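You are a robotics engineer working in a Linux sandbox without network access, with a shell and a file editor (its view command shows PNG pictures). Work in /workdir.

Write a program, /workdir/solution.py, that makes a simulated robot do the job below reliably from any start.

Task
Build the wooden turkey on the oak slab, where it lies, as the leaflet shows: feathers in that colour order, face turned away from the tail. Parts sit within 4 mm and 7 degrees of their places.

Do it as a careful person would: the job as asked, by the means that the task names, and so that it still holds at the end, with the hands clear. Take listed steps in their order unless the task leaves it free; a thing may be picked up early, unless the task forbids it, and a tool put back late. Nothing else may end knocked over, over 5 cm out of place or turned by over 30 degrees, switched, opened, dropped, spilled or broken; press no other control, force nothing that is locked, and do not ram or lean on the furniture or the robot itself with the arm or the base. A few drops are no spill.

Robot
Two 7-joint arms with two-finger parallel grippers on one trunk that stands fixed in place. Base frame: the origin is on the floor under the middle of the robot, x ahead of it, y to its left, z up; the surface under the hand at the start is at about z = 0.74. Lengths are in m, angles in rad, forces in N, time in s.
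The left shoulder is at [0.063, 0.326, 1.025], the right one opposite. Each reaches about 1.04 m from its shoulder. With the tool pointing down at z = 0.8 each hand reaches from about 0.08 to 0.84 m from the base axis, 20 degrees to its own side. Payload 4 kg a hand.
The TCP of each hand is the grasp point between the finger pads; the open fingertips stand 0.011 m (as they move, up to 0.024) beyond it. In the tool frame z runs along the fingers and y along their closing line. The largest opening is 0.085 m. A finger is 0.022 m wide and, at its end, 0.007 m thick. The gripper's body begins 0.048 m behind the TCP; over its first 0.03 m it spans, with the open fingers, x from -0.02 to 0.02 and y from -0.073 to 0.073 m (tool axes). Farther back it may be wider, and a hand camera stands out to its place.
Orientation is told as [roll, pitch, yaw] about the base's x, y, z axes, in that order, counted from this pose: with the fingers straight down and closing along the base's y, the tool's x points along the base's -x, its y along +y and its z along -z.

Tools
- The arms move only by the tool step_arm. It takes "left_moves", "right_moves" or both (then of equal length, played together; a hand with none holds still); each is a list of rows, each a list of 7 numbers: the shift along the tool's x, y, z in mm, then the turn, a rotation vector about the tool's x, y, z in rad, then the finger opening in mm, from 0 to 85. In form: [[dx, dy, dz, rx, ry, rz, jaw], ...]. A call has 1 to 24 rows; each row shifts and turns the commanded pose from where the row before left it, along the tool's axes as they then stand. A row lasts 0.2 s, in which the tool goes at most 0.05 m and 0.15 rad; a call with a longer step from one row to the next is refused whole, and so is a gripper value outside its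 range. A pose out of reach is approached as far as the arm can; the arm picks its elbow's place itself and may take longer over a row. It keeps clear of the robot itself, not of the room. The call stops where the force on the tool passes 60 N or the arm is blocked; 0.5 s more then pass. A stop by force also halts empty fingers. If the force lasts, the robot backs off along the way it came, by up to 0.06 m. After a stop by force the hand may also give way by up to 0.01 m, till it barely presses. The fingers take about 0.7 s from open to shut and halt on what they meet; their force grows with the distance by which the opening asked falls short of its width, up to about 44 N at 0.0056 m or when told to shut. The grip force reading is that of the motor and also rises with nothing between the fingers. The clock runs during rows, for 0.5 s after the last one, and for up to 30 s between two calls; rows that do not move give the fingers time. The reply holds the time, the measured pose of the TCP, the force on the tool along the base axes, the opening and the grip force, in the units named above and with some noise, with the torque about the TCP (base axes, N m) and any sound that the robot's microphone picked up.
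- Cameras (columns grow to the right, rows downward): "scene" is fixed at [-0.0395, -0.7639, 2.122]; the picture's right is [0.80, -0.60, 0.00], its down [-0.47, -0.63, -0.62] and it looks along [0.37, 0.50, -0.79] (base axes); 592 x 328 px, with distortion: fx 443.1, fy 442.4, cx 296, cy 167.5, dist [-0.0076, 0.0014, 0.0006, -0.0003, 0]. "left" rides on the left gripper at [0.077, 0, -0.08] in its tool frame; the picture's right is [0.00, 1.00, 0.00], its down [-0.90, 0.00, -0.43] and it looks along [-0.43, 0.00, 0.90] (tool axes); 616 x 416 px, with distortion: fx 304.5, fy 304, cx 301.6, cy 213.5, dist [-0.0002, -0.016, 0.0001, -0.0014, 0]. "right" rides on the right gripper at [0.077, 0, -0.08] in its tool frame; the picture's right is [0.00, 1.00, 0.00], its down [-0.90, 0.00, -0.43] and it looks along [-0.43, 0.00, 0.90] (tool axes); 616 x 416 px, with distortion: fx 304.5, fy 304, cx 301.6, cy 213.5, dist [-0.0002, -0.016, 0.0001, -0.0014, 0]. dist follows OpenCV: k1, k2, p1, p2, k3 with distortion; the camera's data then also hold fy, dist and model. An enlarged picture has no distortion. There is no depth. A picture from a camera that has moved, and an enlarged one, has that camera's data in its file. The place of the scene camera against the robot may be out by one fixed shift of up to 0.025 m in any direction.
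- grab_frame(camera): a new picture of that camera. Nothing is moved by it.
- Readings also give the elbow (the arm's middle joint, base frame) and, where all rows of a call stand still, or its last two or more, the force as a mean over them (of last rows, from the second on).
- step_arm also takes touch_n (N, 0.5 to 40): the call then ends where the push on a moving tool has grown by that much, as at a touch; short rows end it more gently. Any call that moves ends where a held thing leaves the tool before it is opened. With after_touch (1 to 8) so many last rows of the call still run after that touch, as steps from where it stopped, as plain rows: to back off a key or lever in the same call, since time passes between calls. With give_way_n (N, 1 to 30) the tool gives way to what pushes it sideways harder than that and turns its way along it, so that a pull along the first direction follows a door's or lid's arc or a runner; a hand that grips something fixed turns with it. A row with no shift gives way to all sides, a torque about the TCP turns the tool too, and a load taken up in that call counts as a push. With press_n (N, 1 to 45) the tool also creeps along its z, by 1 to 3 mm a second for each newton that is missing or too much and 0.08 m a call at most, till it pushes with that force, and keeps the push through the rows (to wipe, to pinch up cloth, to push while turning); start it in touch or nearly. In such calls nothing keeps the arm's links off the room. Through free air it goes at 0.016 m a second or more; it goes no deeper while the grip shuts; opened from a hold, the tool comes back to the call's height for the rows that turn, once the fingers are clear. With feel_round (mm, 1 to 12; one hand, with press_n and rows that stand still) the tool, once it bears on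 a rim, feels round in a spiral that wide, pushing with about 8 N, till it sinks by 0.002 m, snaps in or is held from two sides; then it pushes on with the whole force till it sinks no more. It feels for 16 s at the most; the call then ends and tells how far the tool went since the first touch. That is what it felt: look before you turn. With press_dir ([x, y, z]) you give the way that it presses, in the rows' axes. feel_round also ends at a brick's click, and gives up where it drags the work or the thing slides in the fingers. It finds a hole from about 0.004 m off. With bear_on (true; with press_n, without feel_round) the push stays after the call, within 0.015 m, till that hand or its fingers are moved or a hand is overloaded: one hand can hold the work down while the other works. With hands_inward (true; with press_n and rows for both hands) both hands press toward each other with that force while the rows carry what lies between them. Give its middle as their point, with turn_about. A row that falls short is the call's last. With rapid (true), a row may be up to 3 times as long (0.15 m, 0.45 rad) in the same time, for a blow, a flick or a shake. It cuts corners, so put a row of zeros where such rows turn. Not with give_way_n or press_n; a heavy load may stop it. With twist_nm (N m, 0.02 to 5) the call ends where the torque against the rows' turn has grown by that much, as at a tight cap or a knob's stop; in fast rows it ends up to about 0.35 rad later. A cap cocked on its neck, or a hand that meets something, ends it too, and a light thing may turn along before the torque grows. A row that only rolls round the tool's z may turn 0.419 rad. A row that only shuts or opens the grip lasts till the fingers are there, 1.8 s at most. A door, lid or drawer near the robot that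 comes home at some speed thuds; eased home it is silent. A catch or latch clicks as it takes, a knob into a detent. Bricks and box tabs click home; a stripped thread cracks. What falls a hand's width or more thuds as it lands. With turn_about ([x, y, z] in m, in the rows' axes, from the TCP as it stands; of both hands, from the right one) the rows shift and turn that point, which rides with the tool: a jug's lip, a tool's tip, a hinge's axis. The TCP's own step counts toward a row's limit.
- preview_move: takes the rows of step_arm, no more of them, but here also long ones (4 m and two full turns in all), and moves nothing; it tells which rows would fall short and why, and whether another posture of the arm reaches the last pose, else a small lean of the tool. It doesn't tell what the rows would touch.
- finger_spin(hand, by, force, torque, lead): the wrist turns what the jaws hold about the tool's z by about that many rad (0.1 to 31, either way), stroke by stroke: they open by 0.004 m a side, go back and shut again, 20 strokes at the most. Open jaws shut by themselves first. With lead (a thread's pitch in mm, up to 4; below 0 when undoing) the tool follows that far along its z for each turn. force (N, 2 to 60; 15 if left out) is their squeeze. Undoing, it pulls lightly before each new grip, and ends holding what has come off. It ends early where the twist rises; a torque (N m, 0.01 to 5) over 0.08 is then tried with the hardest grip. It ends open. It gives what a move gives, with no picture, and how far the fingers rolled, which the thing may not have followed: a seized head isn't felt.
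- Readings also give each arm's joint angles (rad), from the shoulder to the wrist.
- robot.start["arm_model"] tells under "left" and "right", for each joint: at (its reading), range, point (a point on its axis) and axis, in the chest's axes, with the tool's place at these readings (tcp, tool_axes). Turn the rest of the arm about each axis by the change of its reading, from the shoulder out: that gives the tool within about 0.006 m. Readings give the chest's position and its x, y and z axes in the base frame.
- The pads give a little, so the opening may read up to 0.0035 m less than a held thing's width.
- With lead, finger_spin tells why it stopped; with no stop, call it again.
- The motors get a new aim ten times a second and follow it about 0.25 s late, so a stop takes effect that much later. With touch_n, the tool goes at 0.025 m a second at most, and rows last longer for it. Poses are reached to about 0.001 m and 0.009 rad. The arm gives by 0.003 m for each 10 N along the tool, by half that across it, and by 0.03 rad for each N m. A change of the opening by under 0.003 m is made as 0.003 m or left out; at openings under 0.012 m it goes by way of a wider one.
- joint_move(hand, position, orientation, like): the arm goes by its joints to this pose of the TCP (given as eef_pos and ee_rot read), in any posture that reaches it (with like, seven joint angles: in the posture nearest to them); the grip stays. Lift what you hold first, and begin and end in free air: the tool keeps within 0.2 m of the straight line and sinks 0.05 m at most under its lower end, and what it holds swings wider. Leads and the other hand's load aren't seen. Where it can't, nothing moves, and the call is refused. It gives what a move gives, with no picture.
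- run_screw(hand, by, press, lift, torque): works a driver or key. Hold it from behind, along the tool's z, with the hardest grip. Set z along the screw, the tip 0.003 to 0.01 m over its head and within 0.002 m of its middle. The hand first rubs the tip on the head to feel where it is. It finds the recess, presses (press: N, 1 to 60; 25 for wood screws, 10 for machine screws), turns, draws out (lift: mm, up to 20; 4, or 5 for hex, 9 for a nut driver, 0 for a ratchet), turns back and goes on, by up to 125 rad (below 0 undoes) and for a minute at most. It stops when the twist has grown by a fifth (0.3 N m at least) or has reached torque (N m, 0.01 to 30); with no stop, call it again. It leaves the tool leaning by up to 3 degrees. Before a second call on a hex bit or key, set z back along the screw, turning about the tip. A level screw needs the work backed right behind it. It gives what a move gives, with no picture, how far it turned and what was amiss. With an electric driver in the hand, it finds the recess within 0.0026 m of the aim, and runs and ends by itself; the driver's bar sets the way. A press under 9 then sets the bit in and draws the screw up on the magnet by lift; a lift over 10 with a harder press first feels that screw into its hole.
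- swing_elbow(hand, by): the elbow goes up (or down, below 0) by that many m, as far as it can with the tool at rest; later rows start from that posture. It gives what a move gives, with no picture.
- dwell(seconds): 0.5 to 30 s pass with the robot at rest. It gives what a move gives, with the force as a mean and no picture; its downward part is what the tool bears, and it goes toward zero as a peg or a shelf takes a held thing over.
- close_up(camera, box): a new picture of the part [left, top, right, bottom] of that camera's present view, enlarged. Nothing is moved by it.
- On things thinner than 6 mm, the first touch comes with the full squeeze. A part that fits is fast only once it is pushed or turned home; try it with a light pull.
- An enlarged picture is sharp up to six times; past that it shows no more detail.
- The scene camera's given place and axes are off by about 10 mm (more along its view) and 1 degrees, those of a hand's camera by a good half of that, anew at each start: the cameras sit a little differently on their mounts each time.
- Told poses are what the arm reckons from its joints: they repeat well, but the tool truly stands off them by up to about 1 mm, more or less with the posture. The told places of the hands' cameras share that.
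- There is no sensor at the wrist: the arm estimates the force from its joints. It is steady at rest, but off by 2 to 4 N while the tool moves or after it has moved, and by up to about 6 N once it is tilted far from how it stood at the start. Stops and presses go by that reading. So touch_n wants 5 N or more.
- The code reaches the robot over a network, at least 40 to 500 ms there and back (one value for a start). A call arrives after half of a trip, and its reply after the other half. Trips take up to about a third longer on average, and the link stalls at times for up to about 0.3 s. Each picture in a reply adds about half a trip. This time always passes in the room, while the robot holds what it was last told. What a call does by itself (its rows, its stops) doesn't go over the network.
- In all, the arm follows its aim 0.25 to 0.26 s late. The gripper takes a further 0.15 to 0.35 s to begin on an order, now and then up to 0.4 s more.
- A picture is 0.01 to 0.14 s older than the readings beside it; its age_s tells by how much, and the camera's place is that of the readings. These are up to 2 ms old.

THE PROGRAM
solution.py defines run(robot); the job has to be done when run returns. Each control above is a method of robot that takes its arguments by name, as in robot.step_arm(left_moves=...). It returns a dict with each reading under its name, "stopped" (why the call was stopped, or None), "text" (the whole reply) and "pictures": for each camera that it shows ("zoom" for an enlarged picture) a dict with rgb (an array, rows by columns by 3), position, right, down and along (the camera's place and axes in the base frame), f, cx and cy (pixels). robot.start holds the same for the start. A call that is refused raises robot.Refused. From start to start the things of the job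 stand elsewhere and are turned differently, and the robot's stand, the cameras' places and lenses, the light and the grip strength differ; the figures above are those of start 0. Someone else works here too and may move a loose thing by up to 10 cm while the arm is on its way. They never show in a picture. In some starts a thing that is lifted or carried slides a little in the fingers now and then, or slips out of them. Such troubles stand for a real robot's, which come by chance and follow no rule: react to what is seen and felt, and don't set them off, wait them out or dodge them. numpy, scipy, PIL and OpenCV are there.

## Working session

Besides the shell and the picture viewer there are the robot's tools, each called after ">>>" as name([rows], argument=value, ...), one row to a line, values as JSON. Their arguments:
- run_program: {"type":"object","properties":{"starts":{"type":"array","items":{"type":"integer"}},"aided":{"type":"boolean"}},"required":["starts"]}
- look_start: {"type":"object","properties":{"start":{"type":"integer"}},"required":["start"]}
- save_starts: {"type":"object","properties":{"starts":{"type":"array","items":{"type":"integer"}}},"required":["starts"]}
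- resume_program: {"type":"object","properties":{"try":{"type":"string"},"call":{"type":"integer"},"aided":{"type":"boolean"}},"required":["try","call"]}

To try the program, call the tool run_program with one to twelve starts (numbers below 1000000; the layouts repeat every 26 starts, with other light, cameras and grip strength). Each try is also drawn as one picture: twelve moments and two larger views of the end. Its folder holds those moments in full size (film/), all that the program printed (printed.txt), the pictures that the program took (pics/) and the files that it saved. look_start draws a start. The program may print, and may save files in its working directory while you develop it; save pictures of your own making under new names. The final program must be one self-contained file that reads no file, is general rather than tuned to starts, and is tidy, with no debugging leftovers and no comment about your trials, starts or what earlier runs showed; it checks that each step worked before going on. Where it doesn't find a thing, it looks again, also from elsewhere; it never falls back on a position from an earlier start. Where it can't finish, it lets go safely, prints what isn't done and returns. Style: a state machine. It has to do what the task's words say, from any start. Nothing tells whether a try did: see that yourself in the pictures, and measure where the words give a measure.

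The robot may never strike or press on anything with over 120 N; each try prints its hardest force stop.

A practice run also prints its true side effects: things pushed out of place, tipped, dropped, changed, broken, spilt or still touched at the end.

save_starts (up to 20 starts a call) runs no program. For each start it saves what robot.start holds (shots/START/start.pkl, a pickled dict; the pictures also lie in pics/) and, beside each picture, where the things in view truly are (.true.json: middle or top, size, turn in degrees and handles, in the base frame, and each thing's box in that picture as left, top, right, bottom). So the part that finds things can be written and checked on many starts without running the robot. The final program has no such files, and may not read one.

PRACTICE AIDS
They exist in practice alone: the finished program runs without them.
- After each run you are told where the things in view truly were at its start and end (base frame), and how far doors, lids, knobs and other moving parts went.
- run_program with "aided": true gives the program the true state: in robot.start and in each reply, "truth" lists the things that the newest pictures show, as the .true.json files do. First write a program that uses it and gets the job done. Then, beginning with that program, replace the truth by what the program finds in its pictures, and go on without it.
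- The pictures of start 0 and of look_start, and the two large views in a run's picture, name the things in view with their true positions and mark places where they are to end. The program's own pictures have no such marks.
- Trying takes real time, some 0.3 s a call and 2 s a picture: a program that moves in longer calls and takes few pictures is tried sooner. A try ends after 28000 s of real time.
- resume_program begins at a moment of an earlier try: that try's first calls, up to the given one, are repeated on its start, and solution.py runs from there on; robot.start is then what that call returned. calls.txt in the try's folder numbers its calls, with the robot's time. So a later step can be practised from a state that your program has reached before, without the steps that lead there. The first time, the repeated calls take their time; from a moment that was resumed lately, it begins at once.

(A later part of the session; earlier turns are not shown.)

```bash
cd /workdir; cat src/00_head.py src/10_geom.py
```

```text
"""Builds the wooden turkey on its oak slab with two arms.

Every part has a model of convex solids whose edges are fitted to the pictures. A planner chooses
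arm and grasp, and passes a part from hand to hand where one grasp cannot both lift and seat it.
At each joint the free hand's camera watches while the tenon is lined up with its hole.
"""
from collections import Counter
from dataclasses import dataclass
from enum import Enum, auto
from functools import cached_property, lru_cache
from itertools import product

import cv2
import numpy as np
from scipy.linalg import block_diag
from scipy.optimize import linear_sum_assignment
from scipy.spatial import ConvexHull
from scipy.spatial.transform import Rotation

# ---------------------------------------------------------------- geometry

MM = 1e-3
DEG = np.pi / 180
EX, EY, EZ = np.eye(3)


def pose(turn=np.eye(3), at=(0, 0, 0)):
    """One pose or a stack of them, as 4 x 4 matrices."""
    out = np.zeros(np.broadcast_shapes(np.shape(turn)[:-2], np.shape(at)[:-1]) + (4, 4))
    out[..., :3, :3], out[..., :3, 3], out[..., 3, 3] = turn, at, 1
    return out


def shift(x=0.0, y=0.0, z=0.0):
    """A pure shift, given in mm."""
    return pose(at=(x * MM, y * MM, z * MM))


def spin(axis, degrees):
    return pose(Rotation.from_rotvec(np.multiply.outer(degrees, axis) * DEG).as_matrix())


def inv(t):
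    turn = t[..., :3, :3].swapaxes(-1, -2)
    return pose(turn, -(turn @ t[..., :3, 3:])[..., 0])


def apply(t, points):
    origin = t[..., :3, 3]
    return points @ t[..., :3, :3].swapaxes(-1, -2) + (origin if t.ndim == 2 else origin[..., None, :])


def exp6(step):
    return pose(cv2.Rodrigues(np.array(step[3:], float))[0], step[:3])


def log6(t):
    return np.r_[t[:3, 3], Rotation.from_matrix(t[:3, :3]).as_rotvec()]


def gap(a, b):
    """Distance (m) and angle (rad) between two poses."""
    step = log6(inv(a) @ b)
    return np.linalg.norm(step[:3]), np.linalg.norm(step[3:])


def between(a, b, share):
    return a @ exp6(share * log6(inv(a) @ b))


def unit(v):
    return v / np.maximum(np.linalg.norm(v, axis=-1, keepdims=True), 1e-12)


def facing(way):
    """Poses at the origin whose z axes point along way."""
    z = unit(np.asarray(way, float))
    x = unit(np.cross(np.where(np.abs(z[..., 1:2]) < 0.9, EY, EX), z))
    return pose(np.stack([x, np.cross(z, x), z], -1))


def spread(a, b, spacing):
    count = max(1, round(np.linalg.norm(b - a) / spacing))
    return a + np.outer((np.arange(count) + 0.5) / count, b - a)


def thin_out(rows, count):
    return rows[::max(1, len(rows) // count)]


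def all_ways(count):
    """Directions spread evenly over the sphere."""
    z, angle = 1 - (2 * np.arange(count) + 1) / count, np.arange(count) * np.pi * (3 - np.sqrt(5))
    return np.c_[np.sqrt(1 - z * z) * np.cos(angle), np.sqrt(1 - z * z) * np.sin(angle), z]


def grid(*axes):
    return np.stack(np.meshgrid(*axes, indexing="ij"), -1).reshape(-1, len(axes))


SIGHTS = all_ways(300)


class Solid:
    """The convex hull of some points given in mm."""

    def __init__(self, points):
        self.hull = ConvexHull(np.asarray(points, float) * MM)
        self.corners = self.hull.points[self.hull.vertices]
        self.low, self.high = self.corners.min(0), self.corners.max(0)
        bounds = np.c_[np.r_[-np.eye(3), np.eye(3)], np.r_[self.low, -self.high]]
        self.planes = np.unique(np.vstack([self.hull.equations, bounds]).round(6), axis=0)
        self.centre = (self.low + self.high) / 2
        self.radius = np.linalg.norm(self.corners - self.centre, axis=1).max()

    def edges(self):
        hull, normals = self.hull, self.hull.equations[:, :3]
        for i, (triangle, others) in enumerate(zip(hull.simplices, hull.neighbors)):
            for k, j in enumerate(others):
                if j > i and normals[i] @ normals[j] < 1 - 1e-6:
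                    a, b = hull.points[np.delete(triangle, k)]
                    yield a, b, normals[i], normals[j]

    def heights(self, points):
        """How far the points lie outside each face."""
        return points @ self.planes[:, :3].T + self.planes[:, 3]

    def crosses(self, starts, ends):
        """Which of the straight lines pass through the solid, more than grazing it."""
        first, last = self.heights(starts) + 0.15 * MM, self.heights(ends) + 0.15 * MM
        share = first / np.where(first == last, 1e-12, first - last)
        enter, leave = np.where(first > 0, share, 0).max(1), np.where(last > 0, share, 1).min(1)
        return (enter < leave) & ~((first > 0) & (last > 0)).any(1)

    def skin(self, spacing):
        """Points all over the surface."""
        points = [self.corners] + [spread(a, b, spacing) for a, b, first, second in self.edges()
                                   if first @ second < 0.75]
        for a, b, c in self.hull.points[self.hull.simplices]:
            n = int(max(np.linalg.norm(b - a), np.linalg.norm(c - a), np.linalg.norm(c - b)) / spacing) + 1
            i, j = np.nonzero(np.add.outer(np.arange(n + 1), np.arange(n + 1)) <= n)
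            points.append(a + np.outer(i / n, b - a) + np.outer(j / n, c - a))
        points = np.vstack(points)
        return points[np.unique(np.round((points - self.centre) / spacing), axis=0, return_index=True)[1]]


class Shape:
    """Convex solids and lines drawn on them (mouths of holes, painted marks)."""

    def __init__(self, solids, marks=(), spacing=1.5):
        self.solids, self.marks, self.spacing = solids, marks, spacing * MM
        self.corners = np.vstack([s.corners for s in solids])
        self.low, self.high = self.corners.min(0), self.corners.max(0)
        self.centre = (self.low + self.high) / 2
        self.radius = np.linalg.norm(self.corners - self.centre, axis=1).max()

    @cached_property
    def samples(self):
        """Rows of: point on an edge, its direction, the normals of its two faces, and if it is sharp."""
        rows = []

        def add(a, b, first, second, sharp, others=()):
            points = spread(a, b, self.spacing)
            for other in others:
                points = points[other.heights(points).max(1) > 0.05 * MM]
            rest = np.r_[unit(b - a), first, second, sharp]
            rows.append(np.hstack([points, np.tile(rest, (len(points), 1))]))

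        for solid in self.solids:
            others = [s for s in self.solids if s is not solid]
            for a, b, first, second in solid.edges():
                add(a, b, first, second, first @ second < 0.75, others)
        for line, normal in self.marks:
            line = np.asarray(line, float) * MM
            for a, b in zip(line[:-1], line[1:]):
                add(a, b, normal, normal, True)
        return np.vstack(rows)

    def outline(self, eye):
        """The rows of samples that lie on edges seen from an eye."""
        rows = self.samples
        to_eye = unit(eye - rows[:, :3])
        first, second = (rows[:, 6:9] * to_eye).sum(1), (rows[:, 9:12] * to_eye).sum(1)
        shown = (first * second < 0) | ((rows[:, 12] > 0) & (np.minimum(first, second) > 0.08))
        rows = rows[shown & (np.abs((rows[:, 3:6] * to_eye).sum(1)) < 0.95)]
        return rows[~self.hides(np.broadcast_to(eye, (len(rows), 3)), rows[:, :3])]

    @cached_property
    def sketches(self):
        """A sparse outline as seen from each of the SIGHTS."""
        return [self.outline(self.centre + 0.3 * way)[::3] for way in SIGHTS]

    @cached_property
    def rests(self):
        """The directions that point up when the shape lies at rest on a plane."""
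        weight = np.average([s.corners.mean(0) for s in self.solids], 0, [s.hull.volume for s in self.solids])
        planes = ConvexHull(self.corners).equations
        heights = -(planes[:, :3] @ weight + planes[:, 3])
        feet = weight + heights[:, None] * planes[:, :3]
        stable = (feet @ planes[:, :3].T + planes[:, 3]).max(1) < 0.01 * MM
        return -planes[stable, :3][np.argsort(heights[stable])]

    @cached_property
    def skin(self):
        return np.vstack([s.skin(np.clip(s.radius / 5, 5 * MM, 14 * MM)) for s in self.solids])

    @cached_property
    def core(self):
        """Points well inside the shape's outline from any side."""
        return np.vstack([s.centre + 0.6 * (s.skin(5 * MM) - s.centre) for s in self.solids])

    def distance(self, points, limit):
        """A lower bound of each point's distance from the shape, cut off at limit."""
        out = np.full(len(points), limit)
        close = within(points, self, limit)
        for solid in self.solids if len(close) else ():
            near = close[within(points[close], solid, limit)]
            out[near] = np.minimum(out[near], solid.heights(points[near]).max(1))
        return out

    def hides(self, eyes, points):
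        """Which of the points cannot be seen from their eyes; all in the shape's axes."""
        out = np.zeros(len(points), bool)
        ways = unit(points - eyes)
        close = np.nonzero(passes(eyes, ways, self))[0]
        for solid in self.solids if len(close) else ():
            near = close[~out[close] & passes(eyes[close], ways[close], solid)]
            if len(near):
                out[near] = solid.crosses(eyes[near], points[near])
        return out


def within(points, body, margin):
    """The indices of the points that lie in a body's widened bounding box."""
    near = np.nonzero((points[:, 2] > body.low[2] - margin) & (points[:, 2] < body.high[2] + margin))[0]
    flat = points[near, :2]
    return near[((flat > body.low[:2] - margin) & (flat < body.high[:2] + margin)).all(1)]


def passes(starts, ways, body):
    """Which of the lines meet a body's bounding sphere."""
    to = body.centre - starts
    return (to * to).sum(1) - (to * ways).sum(1) ** 2 < body.radius ** 2


def box(x, y, z):
    """Each side is a range, or a size about zero."""
    return Solid(list(product(*(s if np.ndim(s) else (-s / 2, s / 2) for s in (x, y, z)))))


def prism(thickness, outline):
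    """An outline of (y, z) points drawn out along x."""
    faces = thickness if np.ndim(thickness) else (-thickness / 2, thickness / 2)
    return Solid([(x, y, z) for x in faces for y, z in outline])


def plate(thickness, outline):
    """A prism whose outline is given for y >= 0 and mirrored."""
    return prism(thickness, [(side * y, z) for y, z in outline for side in (-1, 1)])


def ring(a, b=None, count=24):
    angles = np.linspace(0, 2 * np.pi, count + 1)
    return np.c_[a * np.cos(angles), (b or a) * np.sin(angles)]


def turned(profile, at=(0, 0), count=24):
    """A profile of (radius, z) points turned about the z axis."""
    return Solid([(at[0] + x, at[1] + y, z) for r, z in profile for x, y in ring(r, count=count)])


def arc(radius, height, end, count):
    angles = np.linspace(0, end * DEG, count + 1)
    return list(zip(radius * np.sin(angles), height + radius * np.cos(angles)))


def mouth(frame, x, y):
    """The mark of a hole x by y mm that opens along the z axis of frame."""
    corners = np.array([(-x, -y, 0), (x, -y, 0), (x, y, 0), (-x, y, 0), (-x, -y, 0)]) / 2
    return apply(frame, corners * MM) / MM, frame[:3, 2]


def on_faces(thickness, line):
    """The marks of a line of (y, z) points painted on both faces of a plate."""
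    return [([(side * thickness / 2, y, z) for y, z in line], side * EX) for side in (-1, 1)]


def doubt(mm, degrees, about=np.eye(4)):
    """The covariance of a pose, from standard deviations along and round the axes of about."""
    turn = about[:3, :3]
    carry = np.block([[turn, np.cross(about[:3, 3], turn.T).T], [np.zeros((3, 3)), turn]])
    carry = carry * np.r_[np.broadcast_to(mm, 3) * MM, np.broadcast_to(degrees, 3) * DEG]
    return carry @ carry.T


class Frame:
    """A pose that is estimated from pictures; without a covariance it is taken as exact."""

    def __init__(self, where, covariance=None):
        self.put(where, covariance)

    def put(self, where, covariance=None):
        self.pose, self.guess, self.covariance = where, where, covariance


class Thing(Frame):
    def __init__(self, shape, where, covariance=None):
        super().__init__(where, covariance)
        self.shape = shape

    @property
    def centre(self):
        return apply(self.pose, self.shape.centre)


def distance(points, things, limit):
    """How far each point is from the nearest of the things, up to limit."""
    flat = points.reshape(-1, 3)
    out = np.full(len(flat), limit)
    low, high = flat.min(0) - limit, flat.max(0) + limit
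    for thing in things:
        corners = apply(thing.pose, thing.shape.corners)
        if (corners.min(0) < high).all() and (corners.max(0) > low).all():
            out = np.minimum(out, thing.shape.distance(apply(inv(thing.pose), flat), limit))
    return out.reshape(points.shape[:-1])


def hidden(eyes, points, things):
    """Which of the points the things hide from the eyes."""
    eyes, points = np.broadcast_arrays(eyes, points)
    out = np.zeros(points.shape[:-1], bool)
    for thing in things:
        back, left = inv(thing.pose), ~out
        out[left] = thing.shape.hides(apply(back, eyes[left]), apply(back, points[left]))
    return out
```

```bash
cd /workdir; cat src/20_kit.py
```

```text
# ---------------------------------------------------------------- the gripper and the kit
# Sizes are in mm. A part's origin is the tip of its tenon (or the mouth of its hole), with z
# along its length and x across its thickness. The board's origin lies under the slab's middle.


def fingertip(opening):
    """How far the fingertips stand beyond the TCP."""
    return np.sqrt(57.15 ** 2 - (opening / 2 - 4.9) ** 2) - 32


class Hand:
    """The gripper's shape at one opening, and points on it with the room that each should keep."""

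    def __init__(self, opening):
        half, tip = opening / 2, fingertip(opening)
        out, back = np.interp(opening, (5, 36, 85), (64, 68, 71)), np.interp(opening, (5, 36, 85), (65, 73, 90))
        pad = [(half, tip), (half + 6.5, tip), (half + 6.5, tip - 37.5), (half, tip - 37.5)]
        backing = [(half + 6, tip - 6), (half + 11, tip - 6), (half + 13, tip - 12), (half + 13, tip - 40),
                   (half + 6, tip - 40)]
        knuckle = [(half + 2, tip - 38), (half + 13, tip - 37), (half + 28, tip - 43), (half + 33, tip - 52),
                   (half + 2, tip - 52)]
        links = [(half + 2, tip - 44), (half + 26, tip - 46), (out - 2, 8 - back), (out, -back - 6), (30, -104),
                 (7, -84)]

        def pair(width, outline):
            return [prism(width, [(side * y, z) for y, z in outline]) for side in (-1, 1)]

        front = pair(22, pad) + pair(16, backing)
        middle = pair(32, knuckle) + pair(40, links) + [plate(40, [(22, -48), (43, -80), (38, -100)])]
        rear = [turned([(38, -90), (38, -170), (46, -180), (46, -355)], count=12), box((-56, -30), 34, (-122, -83)),
                box((62, 101), 28, (-117, -80)), box((35, 82), 92, (-174, -128)), box((35, 82), 20, (-135, -105))]
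        self.jaws, self.shape = Shape(front + middle), Shape(front + middle + rear)
        skins = [Shape(solids).skin for solids in (front, middle, rear)]
        self.front, self.rear = np.vstack(skins[:2]), skins[2]
        self.margins = np.repeat([0, 1.5 * MM], [len(skin) for skin in skins[:2]])


@lru_cache(maxsize=None)
def hand_at(opening):
    return Hand(opening)


def hand(opening):
    return hand_at(int(round(opening)))


@dataclass(eq=False)
class Grasp:
    tool: np.ndarray
    width: float
    cost: float


def grasps_round(closing, point, width, depths, cost=0.0, lean=0):
    """Grasps from all round a closing line through point, the fingertips going depths beyond it."""
    above = pose(np.column_stack([np.cross(EZ, closing), closing, -EZ]))
    return [Grasp(shift(*point) @ spin(closing, angle) @ above @ spin(EX, lean) @ shift(z=depth - fingertip(width)),
                  width, cost + abs(angle) / 90 + 0.3 * i)
            for angle in range(-165, 181, 15) for i, depth in enumerate(depths)]


FLIP = spin(EZ, [0, 180])
ALL_ROUND = spin(EZ, np.arange(0, 360, 15))


@dataclass(eq=False)
class Kind:
    """What is known of one sort of part.

    travel is how deep it goes into its host, and turns are the turns that leave it the same.
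    """
    shape: Shape
    travel: float
    turns: np.ndarray
    all_grasps: list

    @cached_property
    def grasps(self):
        """The grasps in which only the pads touch the part."""
        part = [Thing(self.shape, np.eye(4))]
        return [g for g in self.all_grasps
                if distance(apply(g.tool, hand(g.width + 4).front), part, 5 * MM).min() > 1.2 * MM]

    def alike(self, where, to):
        """Of the poses that leave a part just as it is at where, the one that is turned most like to."""
        turn = (inv(where) @ to)[:3, :3]
        step = 360 / len(self.turns) if len(self.turns) < 3 else 0.01
        angle = np.arctan2(turn[1, 0] - turn[0, 1], turn[0, 0] + turn[1, 1]) / DEG
        return where @ spin(EZ, step * np.round(angle / step))

    def lying(self, ups):
        """The distinct turns of the part in which one of the given directions in it points up."""
        kept = np.zeros((0, 3))
        for up in ups:
            if not (kept @ (self.turns[:, :3, :3] @ up).T > np.cos(13 * DEG)).any():
                kept = np.vstack([kept, up])
        return (spin(EZ, np.arange(0, 360, 12))[:, None] @ inv(facing(kept))).reshape(-1, 4, 4)

    @cached_property
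    def resting(self):
        return self.lying([EZ, *self.shape.rests])

    @cached_property
    def leaning(self):
        return self.lying(all_ways(110))


def slot(centre, radius, degrees, length):
    """The frame of the mouth of a slot in the rim of a disc."""
    return shift(z=centre) @ spin(EX, -degrees) @ shift(z=np.sqrt(radius ** 2 - length ** 2 / 4))


def vein(start, end):
    return on_faces(6, [(-0.8, start), (-0.8, end), (0.8, end), (0.8, start)])


TAIL_MORTISE, BODY_MORTISE, SLAB_PEG = shift(40, 0, 32), shift(-22, 0, 32), shift(-28, -74, 46)
FEATHER_SLOTS = [slot(56.7, 60, 20 * i, 10.8) for i in range(-3, 4)]
WING_SLOTS = [slot(53, 43, side * 65, 10.8) for side in (-1, 1)]
HEAD_SLOT, HEAD_PEG = slot(53, 43, 0, 16.8), shift(z=85.6)

TAIL = Kind(
    Shape([plate(20, arc(60, 56.7, 90, 18) + [(45, 17)]), box(14, 60, (0, 17))],
          [mouth(s, 6.8, 10.8) for s in FEATHER_SLOTS]),
    17, FLIP,
    [g for lean in (0, -4, 4, -8, 8) for g in grasps_round(EX, (0, 0, 56.7), 20, (-28,), abs(lean), lean)]
    + grasps_round(EY, (0, 0, 3), 60, (8,), 4))
FEATHER = Kind(
    Shape([plate(6, [(5, 36), (10.3, 50), (13.9, 60), (16.1, 68), (17.5, 75), (18, 82), (17.5, 89), (15.4, 96),
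                     (12.1, 102), (8.3, 107), (0, 112)]), box(6, 10, (0, 36))], vein(29, 100)),
    22, FLIP,
    grasps_round(EX, (0, 0, 82), 6, (16, 4)) + grasps_round(EX, (0, 0, 48), 6, (10,), 1.5)
    + grasps_round(EX, (0, 0, 95), 6, (8,), 1) + grasps_round(EY, (0, 0, 82), 36, (12, 1.5), 3)
    + grasps_round(EY, (0, 0, 16), 10, (1.5,), 4))
WING = Kind(
    Shape([plate(6, [(5, 22), (10.5, 27), (14.2, 32), (16.7, 38), (17.8, 44), (17.8, 50), (16.8, 56), (14.9, 62),
                     (12.3, 68), (8.8, 74), (4.2, 79), (0, 82)]), box(6, 10, (0, 22))], vein(29, 69)),
    22, FLIP,
    grasps_round(EX, (0, 0, 52), 6, (14, 3)) + grasps_round(EX, (0, 0, 66), 6, (6,), 1)
    + grasps_round(EX, (0, 0, 24), 6, (9,), 1.5) + grasps_round(EY, (0, 0, 47), 36, (12, 1.5), 3)
    + grasps_round(EY, (0, 0, 9), 10, (1.5,), 4))
BODY = Kind(
    Shape([plate(36, arc(43, 53, 146.85, 24)), box(20, 26, (0, 17))],
          [mouth(HEAD_SLOT, 6.8, 16.8)] + [mouth(s, 6.8, 10.8) for s in WING_SLOTS]
          + on_faces(36, ring(23.7) + (0, 46.2))),
    17, FLIP,
    grasps_round(EX, (0, 0, 53), 36, (-4, -18)) + grasps_round(EY, (0, 0, 4), 26, (9,), 3))
HEAD = Kind(
    Shape([plate(16, arc(20.6, 55.4, 150, 15)[3:]), plate(16, [(9, 20), (10.4, 37.6), (10.4, 40)]), box(6, 16, (0, 20)),
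           turned([(4, 73.3), (4, 84.6), (3, 85.6)], count=16),
           Solid([(-8, -6, 55.2), (-8, 6, 55.2), (-8, 0, 46.5), (-21.5, 0, 49)]),
           turned([(1.5, 28), (4.1, 33), (1.3, 49)], (-10.9, -5.4), 10)],
          [([(-8, y + side * 8, z + 61.4) for y, z in ring(5, count=12)], -EX) for side in (-1, 1)]),
    20, FLIP[:1],
    [Grasp(turn @ g.tool, g.width, g.cost) for turn in FLIP for g in
     grasps_round(EX, (0, 0, 65), 16, (8,)) + grasps_round(EY, (0, 0, 55.4), 41, (11, 5), 1.5)
     + grasps_round(EY, (0, 0, 22), 20, (8, 2), 3)
     + [g for side in (-1, 1) for g in grasps_round(spin(EZ, side * 21)[:3, 1], (0, 0, 55.4), 44, (10,), 6)]])
HAT = Kind(
    Shape([turned([(21, 0), (21, 3.8)], count=32), turned([(14.3, 3.8), (12.4, 27.5)], count=32)]),
    12, ALL_ROUND, grasps_round(EY, (0, 0, 18), 28, (10, 6)))
PUMPKIN = Kind(
    Shape([turned([(12.6, 0), (17.7, 5), (19.7, 15), (16.8, 25), (14.8, 28)]),
           turned([(3.4, 28), (3, 40)], count=12)]),
    14, ALL_ROUND, grasps_round(EY, (0, 0, 16), 40, (10, 5)))

# The blocks on the board: middle and size. Parts stand in them at the given places.
BLOCKS = [(-50, -310, 28, 50, 16), (-50, -190, 50, 70, 18), (55, -267.5, 28, 115, 16), (160, -260, 40, 120, 18),
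          (-55, 230, 28, 160, 16), (65, 260, 28, 220, 16)]
TAIL_RACK = shift(160, -260, 1)
WING_RACK = [shift(55, -300), shift(55, -235)]
FEATHER_RACK = [shift(-55, y) for y in (170, 230, 290)] + [shift(65, y) for y in (170, 230, 290, 350)]
BOARD = Shape([box((-105, 195), 760, (-8, 0))]
              + [box((x - a / 2, x + a / 2), (y - b / 2, y + b / 2), (0, h)) for x, y, a, b, h in BLOCKS],
              [mouth(shift(-50, -310, 16), 6.8, 16.8), mouth(shift(-50, -190, 18), 20.8, 26.8)], 4)
STOPPERS = Shape([turned([(12, 0), (12, 16)], at, 8) for at in product((-63, 63), (-84, 84))])
SLAB = Shape([Solid([(x, y, z) for x, y in ring(85, 115, 48) for z in (0, 32)]),
              turned([(4, 32), (4, 45), (3, 46)], SLAB_PEG[:2, 3] / MM, 16)],
             [mouth(TAIL_MORTISE, 14.8, 60.8), mouth(BODY_MORTISE, 20.8, 26.8)], 2)
BOARD_AND_SLAB = Shape(BOARD.solids + SLAB.solids, BOARD.marks + SLAB.marks, 4)
LEAFLET = Shape([box((0, 0.5), 427, 304)],
                [([(0, -203, z), (0, 203, z)], -EX) for z in (120, 31.5, -56.5, -144)]
                + [([(0, y, 120), (0, y, -56.5 if abs(y) == 101.5 else -144)], -EX)
                   for y in (-203, -101.5, 0, 101.5, 203)], 6)
PRINTED_FEATHERS = np.array([(0, -79.4, 70.4), (0, -72.3, 79.7), (0, -62.9, 86.3), (0, -51.9, 89.6), (0, -41.5, 88.5),
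                             (0, -32.7, 84.7), (0, -24.4, 76.4)]) * MM
LEAFLET_PLACE = shift(310, -10, 124) @ spin(EY, 30)
LEAFLET_STAND = Shape([Solid([(x, y, z) for y in (-216, 216) for x, z in ((-3, -153), (-3, 155), (140, -70))])])
ROOM = Shape([box((-1000, 600), 3000, (-300, -8)), box((430, 800), 3000, (-8, 1200)),
              box((230, 430), 3000, (500, 1200))])
CLUTTER = Shape([box((-400, 430), sides, (-8, 95)) for sides in ((-1500, -460), (460, 1500))])
LOW_SPACE = Shape([box(1200, 2000, (-8, 120))])
TRUNK = Shape([box((-300, 80), 240, (700, 1900))])
TABLE_TOP, BOARD_THICKNESS = 0.74, 8 * MM

# Colours as (log red/green, log green/blue, log brightness), less those of the blue board.
COLOURS = {"red": (1.12, 0.34, -0.49), "orange": (0.79, 0.92, -0.3), "yellow": (0.43, 1.27, -0.05),
           "green": (-0.05, 0.82, -0.48), "tail": (0.56, 0.71, -0.12), "body": (0.54, 0.45, -0.22),
           "wing": (0.62, 0.58, -0.61), "head": (0.52, 0.66, 0.05), "hat": (0.23, 0.14, -1.13),
           "pumpkin": (0.8, 1.1, 0.06)}
FEATHER_COLOURS = ("red", "red", "orange", "orange", "yellow", "yellow", "green")
TABLE_COLOUR, PAPER_COLOUR = (0.36, 0.46, 0.32), (0.22, 0.27, 0.3)
```

```bash
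cd /workdir; cat src/30_vision.py src/40_arm.py
```

```text
# ---------------------------------------------------------------- fitting models to pictures

EDGE_CONTRAST = 0.025


class View:
    """One picture. The camera's true pose is the told one, corrected by its mount's error."""

    def __init__(self, picture, told, mount, blockers=(), blue=0.0):
        self.rgb = np.asarray(picture["rgb"])
        self.image = cv2.GaussianBlur(np.log(self.rgb.astype(np.float32) + 20), (0, 0), 0.8)
        self.focal = np.array([picture["f"], picture.get("fy", picture["f"])])
        self.middle = np.array([picture["cx"], picture["cy"]]) - 0.5
        self.lens = picture.get("dist")
        self.told, self.mount, self.blockers, self.blue = told, mount, list(blockers), blue

    @property
    def camera(self):
        return self.told.pose @ self.mount.pose

    def project(self, points):
        local = apply(inv(self.camera), points)
        flat = local[..., :2] / np.maximum(local[..., 2:], 1e-3)
        if self.lens is not None:
            k1, k2, p1, p2 = self.lens[:4]
            x, y = np.clip(flat[..., 0], -1.1, 1.1), np.clip(flat[..., 1], -0.8, 0.8)
            r = x * x + y * y
            grow = k1 * r + k2 * r * r
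            flat = flat + np.stack([x * grow + 2 * p1 * x * y + p2 * (r + 2 * x * x),
                                    y * grow + 2 * p2 * x * y + p1 * (r + 2 * y * y)], -1)
        return flat * self.focal + self.middle

    def rays(self, pixels):
        """The directions in which the pixels look."""
        return unit(np.c_[(pixels - self.middle) / self.focal, np.ones(len(pixels))]) @ self.camera[:3, :3].T

    @cached_property
    def colours(self):
        """For each pixel: log red/green, log green/blue and log brightness, less those of the blue board."""
        rgb = cv2.GaussianBlur(self.rgb.astype(np.float32), (0, 0), 1.0) + 8
        return np.log(np.dstack([rgb[..., 0] / rgb[..., 1], rgb[..., 1] / rgb[..., 2], rgb.mean(2)])) - np.float32(self.blue)

    def colours_at(self, points):
        pixels = np.round(self.project(points)).astype(int)
        return self.colours[pixels[..., 1], pixels[..., 0]]

    def inside(self, pixels, border=2):
        return ((pixels > border) & (pixels < np.array(self.rgb.shape[1::-1]) - 1 - border)).all(-1)

    def shows(self, points, things):
        """Which of the points lie in the picture and are hidden neither by the things nor by the robot."""
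        out = self.inside(self.project(points), 4)
        out[out] = ~hidden(self.camera[:3, 3], points[out], [*things, *self.blockers])
        return out

    def explained(self, things, printed):
        """The pixels that show the robot, one of the printed things, or an edge of one of the things."""
        mask = np.zeros(self.rgb.shape[:2], np.uint8)
        for thing in [*printed, *self.blockers]:
            for solid in thing.shape.solids:
                corners = apply(thing.pose, solid.corners)
                corners = corners[apply(inv(self.camera), corners)[:, 2] > 0.02]
                if len(corners) > 2:
                    cv2.fillConvexPoly(mask, cv2.convexHull(np.round(self.project(corners)).astype(np.int32)), 1)
        for thing in things:
            points, ways = self.outline(thing, things)
            ends = points[:, None] + ways[:, None] * thing.shape.spacing * np.array([[-0.6], [0.6]])
            cv2.polylines(mask, np.round(self.project(ends)).astype(np.int32), False, 1, 2)
        return mask

    def tint(self, points, things):
        """The middle colour of those of the points that the picture shows, or None."""
        points = points[self.shows(points, things)]
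        return np.median(self.colours_at(points), axis=0) if len(points) > 8 else None

    def outline(self, thing, others=()):
        """Points on the edges of a thing that this picture shows, and the edges' directions."""
        rows = thing.shape.outline(apply(inv(thing.pose), self.camera[:3, 3]))
        points, ways = apply(thing.pose, rows[:, :3]), rows[:, 3:6] @ thing.pose[:3, :3].T
        keep = self.shows(points, [other for other in dict.fromkeys(others) if other is not thing])
        return points[keep], ways[keep]


def sample(image, pixels):
    pixels = pixels.astype(np.float32)
    return cv2.remap(image, pixels[..., 0], pixels[..., 1], cv2.INTER_LINEAR, borderMode=cv2.BORDER_REPLICATE)


class Matches:
    """For each point of a thing's outline, the picture's edges that lie across from it."""

    def __init__(self, view, thing, points, ways, reach):
        self.view, self.thing, self.points, self.ways = view, thing, points, ways
        camera = view.camera
        self.pixels = view.project(points)
        along = unit(view.project(points + 0.1 * MM * ways) - self.pixels)
        self.across = along[:, ::-1] * (1, -1)
        local = apply(inv(camera), points)
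        self.scale = view.focal[0] / local[:, 2]
        slope = np.c_[self.across, -(self.across * local[:, :2]).sum(1) / local[:, 2]]
        self.slope = (slope * self.scale[:, None]) @ camera[:3, :3].T
        width = int(np.clip(reach * np.median(self.scale), 3, 70)) + 2
        steps = np.arange(-width, width + 1)
        lines = self.pixels[:, None] + steps[:, None] * self.across[:, None]
        profile = sum(sample(view.image, lines + side * along[:, None]) for side in (-1.5, 0, 1.5)) / 3
        change = np.linalg.norm(profile[:, 2:] - profile[:, :-2], axis=2) / 2
        left, mid, right = change[:, :-2], change[:, 1:-1], change[:, 2:]
        peak = (mid >= left) & (mid > right)
        place = steps[2:-2] + 0.5 * (left - right) / np.minimum(left - 2 * mid + right, -1e-9) * peak
        strength = peak * mid ** 3 / (mid ** 3 + EDGE_CONTRAST ** 3)
        order = np.argsort(-strength * (1 + mid) * np.exp(-(place / width) ** 2), axis=1)[:, :6]
        self.place = np.take_along_axis(place, order, 1)
        self.strength = np.take_along_axis(strength, order, 1)

    def jacobian(self, frame_pose):
        turn = frame_pose[:3, :3]
        return np.hstack([self.slope @ turn, np.cross(self.points - frame_pose[:3, 3], self.slope) @ turn])

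    def pull(self, moved, blur):
        """How far each point is drawn toward edges near it (pixels), and how firmly (0 to 1)."""
        width = np.maximum(blur * self.scale, 0.7)[:, None]
        off = self.place - moved[..., None]
        weight = self.strength * np.exp(-0.5 * (off / width) ** 2)
        total = weight.sum(-1)
        return (weight * off).sum(-1) / (total + 1e-9), total / (total + 0.15), weight.max(-1)


def match(views, things, others, reach):
    out = []
    for view, thing in product(views, things):
        points, ways = view.outline(thing, [*things, *others])
        if len(points) > 5:
            out.append(Matches(view, thing, points, ways, reach))
    return out


def refine(views, things, others=(), blurs=(2.0, 1.2, 0.7, 0.4, 0.25, 0.25)):
    """Moves every doubtful frame so that the things' edges fall on those in the pictures.

    blurs (mm) says, round by round, how far off an edge may be. Returns the information matrix's
    inverse for each frame.
    """
    frames = [*things, *(v.told for v in views), *(v.mount for v in views)]
    frames = [f for f in dict.fromkeys(frames) if f.covariance is not None]
    slot = {f: slice(6 * i, 6 * i + 6) for i, f in enumerate(frames)}
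    stiffness = block_diag(*(np.linalg.inv(f.covariance) for f in frames))
    for blur in np.array(blurs) * MM:
        found = match(views, things, others, 3 * blur)
        jacobians = []
        for m in found:
            rows = np.zeros((len(m.points), len(stiffness)))
            for frame, where, sign in ((m.thing, m.thing.pose, 1), (m.view.told, m.view.told.pose, -1),
                                       (m.view.mount, m.view.camera, -1)):
                if frame in slot:
                    rows[:, slot[frame]] = sign * m.jacobian(where)
            jacobians.append(rows)
        offset = np.concatenate([log6(inv(f.guess) @ f.pose) for f in frames])
        step = np.zeros(len(stiffness))
        for _ in range(4):
            normal, force = stiffness, -stiffness @ (offset + step)
            for m, rows in zip(found, jacobians):
                off, firm, _ = m.pull(rows @ step, blur)
                weight = firm / (1.0 + (np.maximum(0.3 * MM, blur) * m.scale) ** 2)
                normal = normal + rows.T @ (rows * weight[:, None])
                force = force + rows.T @ (weight * off)
            step += np.linalg.solve(normal, force)
        for f in frames:
            f.pose = f.pose @ exp6(step[slot[f]])
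    covariance = np.linalg.inv(normal)
    return {f: covariance[slot[f], slot[f]] for f in frames}


def support(views, thing, others=(), blur=0.4):
    """The share of a thing's outline that the pictures bear out, and the number of points tried."""
    found = match(views, [thing], others, 3 * blur * MM)
    if not found:
        return 0.0, 0
    hits = np.concatenate([m.pull(np.zeros(len(m.points)), blur * MM)[2] for m in found])
    return float(hits.mean()), len(hits)


# ---------------------------------------------------------------- the arms

TOOL_DOWN = np.diag([-1.0, 1.0, -1.0])
JOINT_SPARE = np.array([0.15, 0.15, 0.15, 0.14, 0.15, 0.12, 0.15])
LINK_RADIUS = 52 * MM
LINKS = [Shape([turned([(LINK_RADIUS / MM, -50), (LINK_RADIUS / MM, length + 50)], count=10)]) for length in (421, 314)]


class Chain:
    """An arm's kinematics, for many postures at once."""

    def __init__(self, start, side):
        model = start["arm_model"][side]
        chest = pose(np.array(start["chest axes"]).T, start["chest position"])
        self.zero, self.limits = np.array(model["at"]), np.array(model["range"])
        self.points = apply(chest, np.array(model["point"]))
        self.axes = unit(np.array(model["axis"])) @ chest[:3, :3].T
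        self.tool = chest @ pose(np.array(model["tool_axes"]).T, model["tcp"])
        self.wrist = apply(inv(self.tool), self.points[5])
        self.shoulder = np.r_[self.points[0, :2], self.points[1, 2]]
        self.upper, self.fore = (np.linalg.norm(self.points[i + 2] - self.points[i]) for i in (1, 3))

    def forward(self, joints):
        """The tool's poses and the joints' points and axes."""
        carry, points, axes = np.eye(4), [], []
        for i, (point, axis) in enumerate(zip(self.points, self.axes)):
            turn = Rotation.from_rotvec(np.outer(joints[:, i] - self.zero[i], axis)).as_matrix()
            carry = carry @ pose(turn, point - turn @ point)
            points.append(carry[:, :3, :3] @ point + carry[:, :3, 3])
            axes.append(carry[:, :3, :3] @ axis)
        return carry @ self.tool, np.stack(points, 1), np.stack(axes, 1)

    def solve(self, tools):
        """The two postures, elbow up and wrist bent either way, for each tool pose; and their strain.

        The strain grows near the joints' limits and is infinite where the pose cannot be had.
        """
        flat = tools.reshape(-1, 4, 4)
        wrists = flat[:, :3, :3] @ self.wrist + flat[:, :3, 3]
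        aim, joints, miss = wrists - self.shoulder, np.zeros((len(flat), 7)), 0
        for _ in range(4):
            aim = aim + miss
            bend = ((aim ** 2).sum(1) - self.upper ** 2 - self.fore ** 2) / (2 * self.upper * self.fore)
            bend = np.arccos(np.clip(bend, -1, 1))
            joints[:, 0], joints[:, 3] = np.arctan2(aim[:, 1], aim[:, 0]) * np.sign(self.axes[0, 2]), bend
            joints[:, 1] = (np.arctan2(np.hypot(aim[:, 0], aim[:, 1]), aim[:, 2])
                            - np.arctan2(self.fore * np.sin(bend), self.upper + self.fore * np.cos(bend)))
            straight, points, axes = self.forward(joints)
            miss = wrists - points[:, 5]
        basis = np.stack([np.cross(axes[:, 5], axes[:, 4]), axes[:, 5], axes[:, 4]], -1)
        turn = basis.swapaxes(1, 2) @ flat[:, :3, :3] @ straight[:, :3, :3].swapaxes(1, 2) @ basis
        joints[:, 4] = np.arctan2(turn[:, 1, 2], turn[:, 0, 2])
        joints[:, 5] = np.arccos(np.clip(turn[:, 2, 2], -1, 1))
        joints[:, 6] = np.arctan2(turn[:, 2, 1], -turn[:, 2, 0]) * np.sign((axes[:, 4] * axes[:, 6]).sum(1))
        joints = np.stack([joints, joints * (1, 1, 1, 1, 1, -1, 1) + (0, 0, 0, 0, np.pi, 0, np.pi)], 1)
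        joints = (joints + np.pi) % (2 * np.pi) - np.pi
        spare = np.minimum(joints - self.limits[:, 0], self.limits[:, 1] - joints) - JOINT_SPARE
        strain = (3 * np.maximum(0.25 - spare, 0)).sum(-1) + 8 * np.maximum(0.4 - np.abs(joints[..., 5]), 0)
        strain[(spare.min(-1) < 0) | (np.linalg.norm(miss, axis=1) > 2 * MM)[:, None]] = np.inf
        return joints.reshape(tools.shape[:-2] + (2, 7)), strain.reshape(tools.shape[:-2] + (2,))

    def follow(self, paths, start):
        """For each path of tool poses: the postures along it that suit an arm now at start, and their cost."""
        joints, strain = self.solve(paths)
        cost = strain.max(1) + travel_time(start, joints[:, 0])
        cost[np.abs(joints - joints[:, :1]).max((1, 3)) > 1.2] = np.inf
        return joints[np.arange(len(paths)), :, cost.argmin(1)], cost.min(1)


def travel_time(a, b):
    """Roughly the seconds between two postures; bending the wrist the other way is slow."""
    change = np.abs(a - b)
    return (change.max(-1) + 0.2 * change.sum(-1)) * np.where(a[..., 5] * b[..., 5] < 0, 2.5, 1.0)


def camera_pose(picture):
    axes = np.column_stack([picture["right"], picture["down"], picture["along"]])
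    return pose(Rotation.from_matrix(axes).as_matrix(), picture["position"])


class Arm:
    """An arm's readings, the pose and opening that it was last told, and what it holds."""

    def __init__(self, start, side):
        self.side, self.chain = side, Chain(start, side)
        self.sign = np.sign(self.chain.shoulder[1])
        self.read(start)
        self.aim, self.jaw = self.pose, 85.0
        self.picture = start["pictures"][side]
        self.lens = inv(self.pose) @ camera_pose(self.picture)
        self.mount = Frame(np.eye(4), doubt(5, 0.6))
        self.blue = np.zeros(3)
        self.load = self.hold = self.grasp = self.other = None

    def read(self, reply):
        turn = Rotation.from_euler("xyz", reply[f"{self.side}_ee_rot"]).as_matrix() @ TOOL_DOWN
        self.pose = pose(turn, reply[f"{self.side}_eef_pos"])
        self.joints = np.array(reply[f"{self.side}_joint angles"])
        self.opening = reply[f"{self.side}_opening"] / MM
        self.force = np.array(reply[f"{self.side}_force"])

    @property
    def camera(self):
        return self.pose @ self.lens @ self.mount.pose

    def things(self, joints=None, tool=None, opening=None):
        """The hand and the two long links as they stand now, or as they would at the given posture."""
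        if joints is None:
            joints, tool, opening = self.joints, self.pose, self.opening
        points = self.chain.forward(joints[None])[1][0, 1::2]
        return [Thing(hand(opening).shape, tool)] + [Thing(shape, pose(at=a) @ facing(b - a))
                                                     for shape, a, b in zip(LINKS, points, points[1:])]
```

```bash
cd /workdir; cat src/50_world.py
```

```text
# ---------------------------------------------------------------- the world and the planner

FAR = 20 * MM
STANDOFF = 55
APPROACH = 22
HAND_OVER_COST = 25
DETOURS = [list(product((0, -90), [0], (0, 60, 140, 220), (0, 70)))[1:],
           list(product((-60, -180), (-150, 0, 150), (-40, 90, 200), (30, 130)))]
MEETING_PLACES = [(0.41, 0.0, 0.92), (0.44, 0.0, 0.99)]
MEETING_TURNS = pose(Rotation.random(900, random_state=1).as_matrix())


class Trouble(Exception):
    """A step could not be done as planned."""


class Part(Thing):
    """A part of the turkey. Its seat is its finished pose in the axes of its host."""

    def __init__(self, name, kind, colour, host, entry):
        super().__init__(kind.shape, np.eye(4))
        self.name, self.kind, self.colour, self.host = name, kind, colour, host
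        self.seat = entry @ shift(z=-kind.travel)
        self.known = self.seated = False

    @property
    def goal(self):
        return self.host.pose @ self.seat

    def misfit(self):
        """How far the part's middle is from its finished place, and by what angle it is turned from it."""
        middle = pose(at=self.shape.centre)
        return gap(self.kind.alike(self.pose, self.goal) @ middle, self.goal @ middle)


def parts_in_order(slab, colours):
    """The parts in the order of the leaflet's steps."""
    tail, body = Part("tail", TAIL, "tail", slab, TAIL_MORTISE), Part("body", BODY, "body", slab, BODY_MORTISE)
    head = Part("head", HEAD, "head", body, HEAD_SLOT)
    return [tail, *(Part(f"{c} feather", FEATHER, c, tail, s) for c, s in zip(colours, FEATHER_SLOTS)), body,
            Part("pumpkin", PUMPKIN, "pumpkin", slab, SLAB_PEG),
            *(Part("wing", WING, "wing", body, s) for s in WING_SLOTS), head, Part("hat", HAT, "hat", head, HEAD_PEG)]


@dataclass
class Way:
    """One use of a grasp: the tool's poses on a short straight path, and the postures there."""
    arm: Arm
    grasp: Grasp
    path: np.ndarray
    joints: np.ndarray
    opening: float
    cost: float


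@dataclass
class Meeting:
    """A hand-over: the giver's way in and out, and the taker's."""
    give: Way
    take: Way


def tightness(room):
    """The cost of having so little room."""
    return np.where(room < 1 * MM, np.inf, 12 * np.maximum(1 - room / (8 * MM), 0) ** 2)


def backed(tools, *distances):
    """For each tool pose, the poses at the given distances (mm) behind it."""
    return tools[..., None, :, :] @ np.array([shift(z=-d) for d in distances])


def hand_room(tools, opening, things, bulky=()):
    """How near a hand comes to the things; the bulky ones count only for its rear."""
    model = hand(opening)
    front = distance(apply(tools, model.front), things, FAR + 2 * MM) - model.margins
    rear = distance(apply(tools, model.rear), [*things, *bulky], FAR + 6 * MM) - 6 * MM
    return np.minimum(np.minimum(front.min(-1), rear.min(-1)), FAR)


def hands_fit(giver, taker, opening):
    """The least room between two hands while one takes a part over; the grasps are in its axes."""
    coming = hand_room(backed(taker.tool, 0, 20), opening, [Thing(hand(giver.width).shape, giver.tool)]).min()
    if coming < 4 * MM:
        return coming
    going = hand_room(backed(giver.tool, 0, 20), giver.width + 14, [Thing(hand(taker.width).shape, taker.tool)])
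    return min(coming, going.min())


def route_time(stops):
    return sum(travel_time(a, b) + 0.2 * (a != b).any() for a, b in zip(stops, stops[1:]))


def lift_of(part):
    """The shift that takes a part clear: along its length if it stands or is in its place, else straight up."""
    axis = part.pose[:3, 2]
    stands = axis[2] > 0.96 or part.misfit()[0] < 25 * MM
    return pose(at=(axis if stands else EZ) * (part.kind.travel + 25) * MM)


class World:
    """Where everything is thought to be, and how the arms can move among it."""

    def __init__(self, start):
        self.left, self.right = self.arms = Arm(start, "left"), Arm(start, "right")
        self.left.other, self.right.other = self.right, self.left
        self.board = self.slab = self.leaflet = None
        self.parts = []
        self.mishaps = Counter()

    def things(self, *without):
        if self.board is None:
            return [Thing(TRUNK, np.eye(4)), Thing(ROOM, pose(at=(0.6, 0, TABLE_TOP + 0.2)))]
        fixed = [Thing(TRUNK, np.eye(4)), Thing(ROOM, self.board.pose), Thing(STOPPERS, self.board.pose),
                 Thing(LEAFLET_STAND, self.leaflet.pose), self.board, self.slab]
        return [t for t in fixed + [p for p in self.parts if p.known] if t not in without]

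    def seen(self, *without):
        """The things whose edges show in pictures."""
        return [t for t in [self.board, self.slab, Thing(STOPPERS, self.board.pose)]
                + [p for p in self.parts if p.known] if t not in without]

    def ground(self, points):
        """The points of the table, the board or the slab that lie under the given ones."""
        out = points.copy()
        out[:, 2] = self.board.pose[2, 3] - BOARD_THICKNESS
        for thing in (self.board, self.slab):
            top = thing.shape.solids[0]
            over = top.heights(apply(inv(thing.pose), points) * (1, 1, 0) + top.centre * EZ).max(1) < 0
            out[over, 2] = thing.pose[2, 3] + top.high[2]
        return out

    def clutter(self):
        return [] if self.board is None else [Thing(CLUTTER, self.board.pose)]

    def room(self, arm, joints, things, tools=None, opening=None):
        """How near an arm and its load come to the things at each of the postures."""
        reckoned, points, _ = arm.chain.forward(joints)
        tools = reckoned if tools is None else tools
        share = np.linspace(0, 1, 7)[:, None]
        links = np.hstack([points[:, [i]] * (1 - share) + points[:, [i + 2]] * share for i in (1, 3)])
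        out = np.minimum(hand_room(tools, opening or arm.opening, things, self.clutter()),
                         distance(links, things, 0.1).min(1) - LINK_RADIUS - 15 * MM)
        if arm.load:
            out = np.minimum(out, distance(apply(tools @ arm.hold, arm.load.shape.skin), things, FAR).min(1))
        return out

    def unsure(self):
        """The space in which parts that have not been found may be standing."""
        found = self.board is None or (self.parts and all(part.known for part in self.parts))
        return [] if found else [Thing(LOW_SPACE, self.board.pose)]

    def obstacles(self, arm):
        return self.things(arm.load) + arm.other.things()

    def route(self, arm, goal, tool):
        """Postures that lead to the goal posture by straight joint moves, or None."""
        things, chain = self.obstacles(arm) + self.unsure(), arm.chain
        ends, end_tools = np.array([arm.joints, goal]), np.array([arm.pose, tool])
        reckoned = chain.forward(ends)[0]
        end_room = self.room(arm, ends, things)
        if end_room[1] < min(end_room[0], 0):
            return None
        known = {}

        def free(a, b):
            key = a.tobytes() + b.tobytes()
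            if key not in known:
                joints = np.linspace(a, b, int(np.abs(b - a).max() / 0.035) + 2)
                away = np.linalg.norm(chain.forward(joints)[0][:, None, :3, 3] - reckoned[:, :3, 3], axis=2)
                need = np.minimum((end_room + 0.25 * away).min(1), 18 * MM) - 1.5 * MM
                known[key] = all((self.room(arm, joints[i::4], things) >= need[i::4]).all()
                                 for i in range(min(4, len(joints))))
            return known[key]

        for moves in DETOURS:
            vias = []
            for end, where in zip(ends, end_tools):
                tools = np.array([shift(*move[:3]) @ where @ shift(z=-move[3]) for move in moves])
                joints, cost = chain.follow(tools[:, None], end)
                vias.append([end, *joints[np.isfinite(cost), 0]])
            routes = sorted(([ends[0], a, b, ends[1]] for a, b in product(*vias)), key=route_time)
            limit = len(known) + 250
            for stops in routes:
                legs = [(a, b) for a, b in zip(stops, stops[1:]) if (a != b).any()]
                if all(free(a, b) for a, b in legs[::2] + legs[1::2]):
                    return [b for _, b in legs]
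                if len(known) > limit:
                    break
        return None

    def viewpoints(self, arm, groups, prefer, ranges=(0.25, 0.34), lowest=20, keep_clear=()):
        """Tool poses and postures, best first, from which an arm's camera sees each group of points.

        prefer gives a further cost from the tool poses, the lines of sight and the shares seen.
        """
        target = np.mean([points.mean(0) for points in groups], 0)
        sights = np.array([(spin(EZ, heading) @ spin(EY, dip))[:3, 0] for dip in range(lowest, 86, 13)
                           for heading in np.arange(0, 360, 18 / np.cos(dip * DEG))])
        eyes = np.vstack([target - reach * sights for reach in ranges])
        rolls = spin(EZ, np.arange(0, 360, 40)) @ spin(EX, -8) @ inv(arm.lens @ arm.mount.pose)
        tools = ((pose(at=eyes) @ facing(target - eyes))[:, None] @ rolls).reshape(-1, 4, 4)
        joints, cost = arm.chain.follow(tools[:, None], arm.joints)
        eye = np.repeat(np.arange(len(eyes)), len(rolls))
        seen = apply(inv(arm.camera), target)
        if abs(seen[0]) < 0.6 * seen[2] and -0.45 * seen[2] < seen[1] < 0.1 * seen[2] < 0.1 * (max(ranges) + 0.1):
            eyes, eye = np.vstack([eyes, arm.camera[:3, 3]]), np.r_[eye, len(eyes)]
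            tools, joints, cost = np.r_[tools, [arm.pose]], np.r_[joints, [[arm.joints]]], np.r_[cost, -2.5]
        keep = np.isfinite(cost)
        if not keep.any():
            return
        tools, joints, cost = tools[keep], joints[keep, 0], cost[keep]
        used, eye = np.unique(eye[keep], return_inverse=True)
        things = self.obstacles(arm)
        share = np.min([1 - hidden(eyes[used, None], thin_out(points, 40), things).mean(1) for points in groups], 0)
        share = (share / max(share.max(), 0.25))[eye]
        crossed = (arm.other.pose[1, 3] - tools[:, 1, 3]) * arm.sign + 0.05
        cost = cost + 40 * np.maximum(crossed, 0) + prefer(tools, unit(target - eyes[used])[eye], share)
        order = [i for i in np.argsort(cost) if share[i] > 0.2]
        for first in range(0, len(order), 12):
            batch = order[first:first + 12]
            for i, room in zip(batch, self.room(arm, joints[batch], [*things, *keep_clear, *self.unsure()],
                                                tools[batch])):
                if room >= 18 * MM:
                    yield tools[i], joints[i], cost[i]

    def ways(self, arm, part, where, grasps, outward, gaps, placing):
        """The ways, best first, in which an arm can take a part from a pose or put it there.

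        A path runs from the standoff behind the grasp, by the grasp, to where the part is clear.
        """
        things, ways = self.things(part), []
        options = [(grasp, where @ turn @ grasp.tool) for grasp in grasps for turn in part.kind.turns]
        options = [(grasp, tool) for grasp, tool in options if tool[2, 2] < 0.2]
        if not options:
            return ways
        paths = np.array([[tool @ shift(z=-STANDOFF), tool, outward @ tool] for _, tool in options])
        joints, cost = arm.chain.follow(paths[:, ::-1] if placing else paths, arm.joints)
        joints = joints[:, ::-1] if placing else joints
        cost = cost + [grasp.cost + 8 * self.mishaps[part, grasp] for grasp, _ in options]
        widths = np.array([grasp.width for grasp, _ in options])
        for width in set(widths[np.isfinite(cost)]):
            rows = np.nonzero(np.isfinite(cost) & (widths == width))[0]
            shut = hand_room(paths[rows, 1], width, things, self.clutter())
            rows, shut = rows[shut > 1 * MM], shut[shut > 1 * MM]
            if not len(rows):
                continue
            carried = np.stack([between(np.eye(4), outward, share) @ paths[rows, 1] for share in (0.3, 0.6, 1)], 1)
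            shut = np.minimum(shut, hand_room(carried, width, things, self.clutter()).min(1))
            sweep = backed(paths[rows, 1], 0, 18, 36, STANDOFF)
            rooms = [np.minimum(shut, hand_room(sweep, width + extra, things, self.clutter()).min(1)) for extra in gaps]
            extra_cost = np.array([tightness(room) + 1.5 * i for i, room in enumerate(rooms)])
            ways += [Way(arm, options[row][0], paths[row], joints[row], width + gaps[best], cost[row] + added)
                     for row, best, added in zip(rows, extra_cost.argmin(0), extra_cost.min(0)) if np.isfinite(added)]
        return sorted(ways, key=lambda way: way.cost)

    def picks(self, arm, part):
        return self.ways(arm, part, part.pose, part.kind.grasps, lift_of(part), (24, 12), False)

    def placings(self, arm, part, grasps):
        outward = pose(at=part.goal[:3, 2] * (part.kind.travel + APPROACH) * MM)
        return self.ways(arm, part, part.goal, grasps, outward, (14,), True)

    def meeting(self, part, giver, grasp, start, taken, opening, then):
        """The best place for a hand-over, or None; then is the posture that the taker has to go on to."""
        taker, things = giver.other, self.things(part)
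        middle = pose(at=-(grasp.tool[:3, 3] + taken.tool[:3, 3]) / 2)
        places = np.concatenate([pose(at=at) @ MEETING_TURNS @ middle for at in MEETING_PLACES])
        gives, takes = backed(places @ grasp.tool, 0, STANDOFF), backed(places @ taken.tool, STANDOFF, 0)
        give_joints, give_cost = giver.chain.follow(gives, start)
        take_joints, take_cost = taker.chain.follow(takes, taker.joints)
        cost = give_cost + take_cost + (0 if then is None else travel_time(take_joints[:, 1], then))
        for i in np.argsort(cost)[:min(80, np.isfinite(cost).sum())]:
            links = giver.things(give_joints[i, 0], gives[i, 0], grasp.width)[1:]
            if min(hand_room(gives[i], grasp.width, things, self.clutter()).min(),
                   self.room(taker, take_joints[i], things + links, takes[i], opening).min()) > 15 * MM:
                return Meeting(Way(giver, grasp, gives[i], give_joints[i], grasp.width + 14, give_cost[i]),
                               Way(taker, taken, takes[i], take_joints[i], opening, take_cost[i]))
        return None

    def plan(self, part, holds):
        """The cheapest way on from one of the holds: (hold, placing) or (hold, meeting)."""
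        kind, options, ends = part.kind, [], {}
        for arm in self.arms:
            grasps = dict.fromkeys([hold.grasp for hold in holds if hold.arm is arm] + kind.grasps)
            for way in self.placings(arm, part, list(grasps)):
                way.cost -= travel_time(arm.joints, way.joints[2])
                ends.setdefault((arm, way.grasp), []).append(way)
        for hold in holds:
            for way in ends.get((hold.arm, hold.grasp), ()):
                options.append((hold.cost + way.cost + travel_time(hold.joints[-1], way.joints[2]), hold, way, None))
        direct = min(options, key=lambda option: option[0], default=None)
        for hold, grasp in product(holds[:14], kind.grasps):
            end = min(ends.get((hold.arm.other, grasp), ()), key=lambda way: way.cost, default=None)
            for turn in kind.turns[::max(1, len(kind.turns) // 8)]:
                taken = Grasp(turn @ grasp.tool, grasp.width, grasp.cost)
                alike = hold.grasp.tool[:3, 2] @ taken.tool[:3, 2]
                if alike < 0.3:
                    cost = hold.cost + HAND_OVER_COST + 2 * alike + (end.cost if end else 60 + grasp.cost)
                    options.append((cost, hold, end, taken))
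        best = None
        for cost, hold, end, taken in sorted(options, key=lambda option: option[0])[:2500]:
            if best and cost >= best[0]:
                break
            if taken is None:
                return hold, end
            opening = taken.width + 20
            room = hands_fit(hold.grasp, taken, opening)
            cost += tightness(room - 3 * MM)
            if cost < (best[0] if best else np.inf):
                meeting = self.meeting(part, hold.arm, hold.grasp, hold.joints[-1], taken, opening,
                                       end and end.joints[2])
                best = (cost, hold, meeting) if meeting else best
        if not (best or direct):
            raise Trouble(f"no way to bring the {part.name} to its place")
        return (best or direct)[1:3]
```

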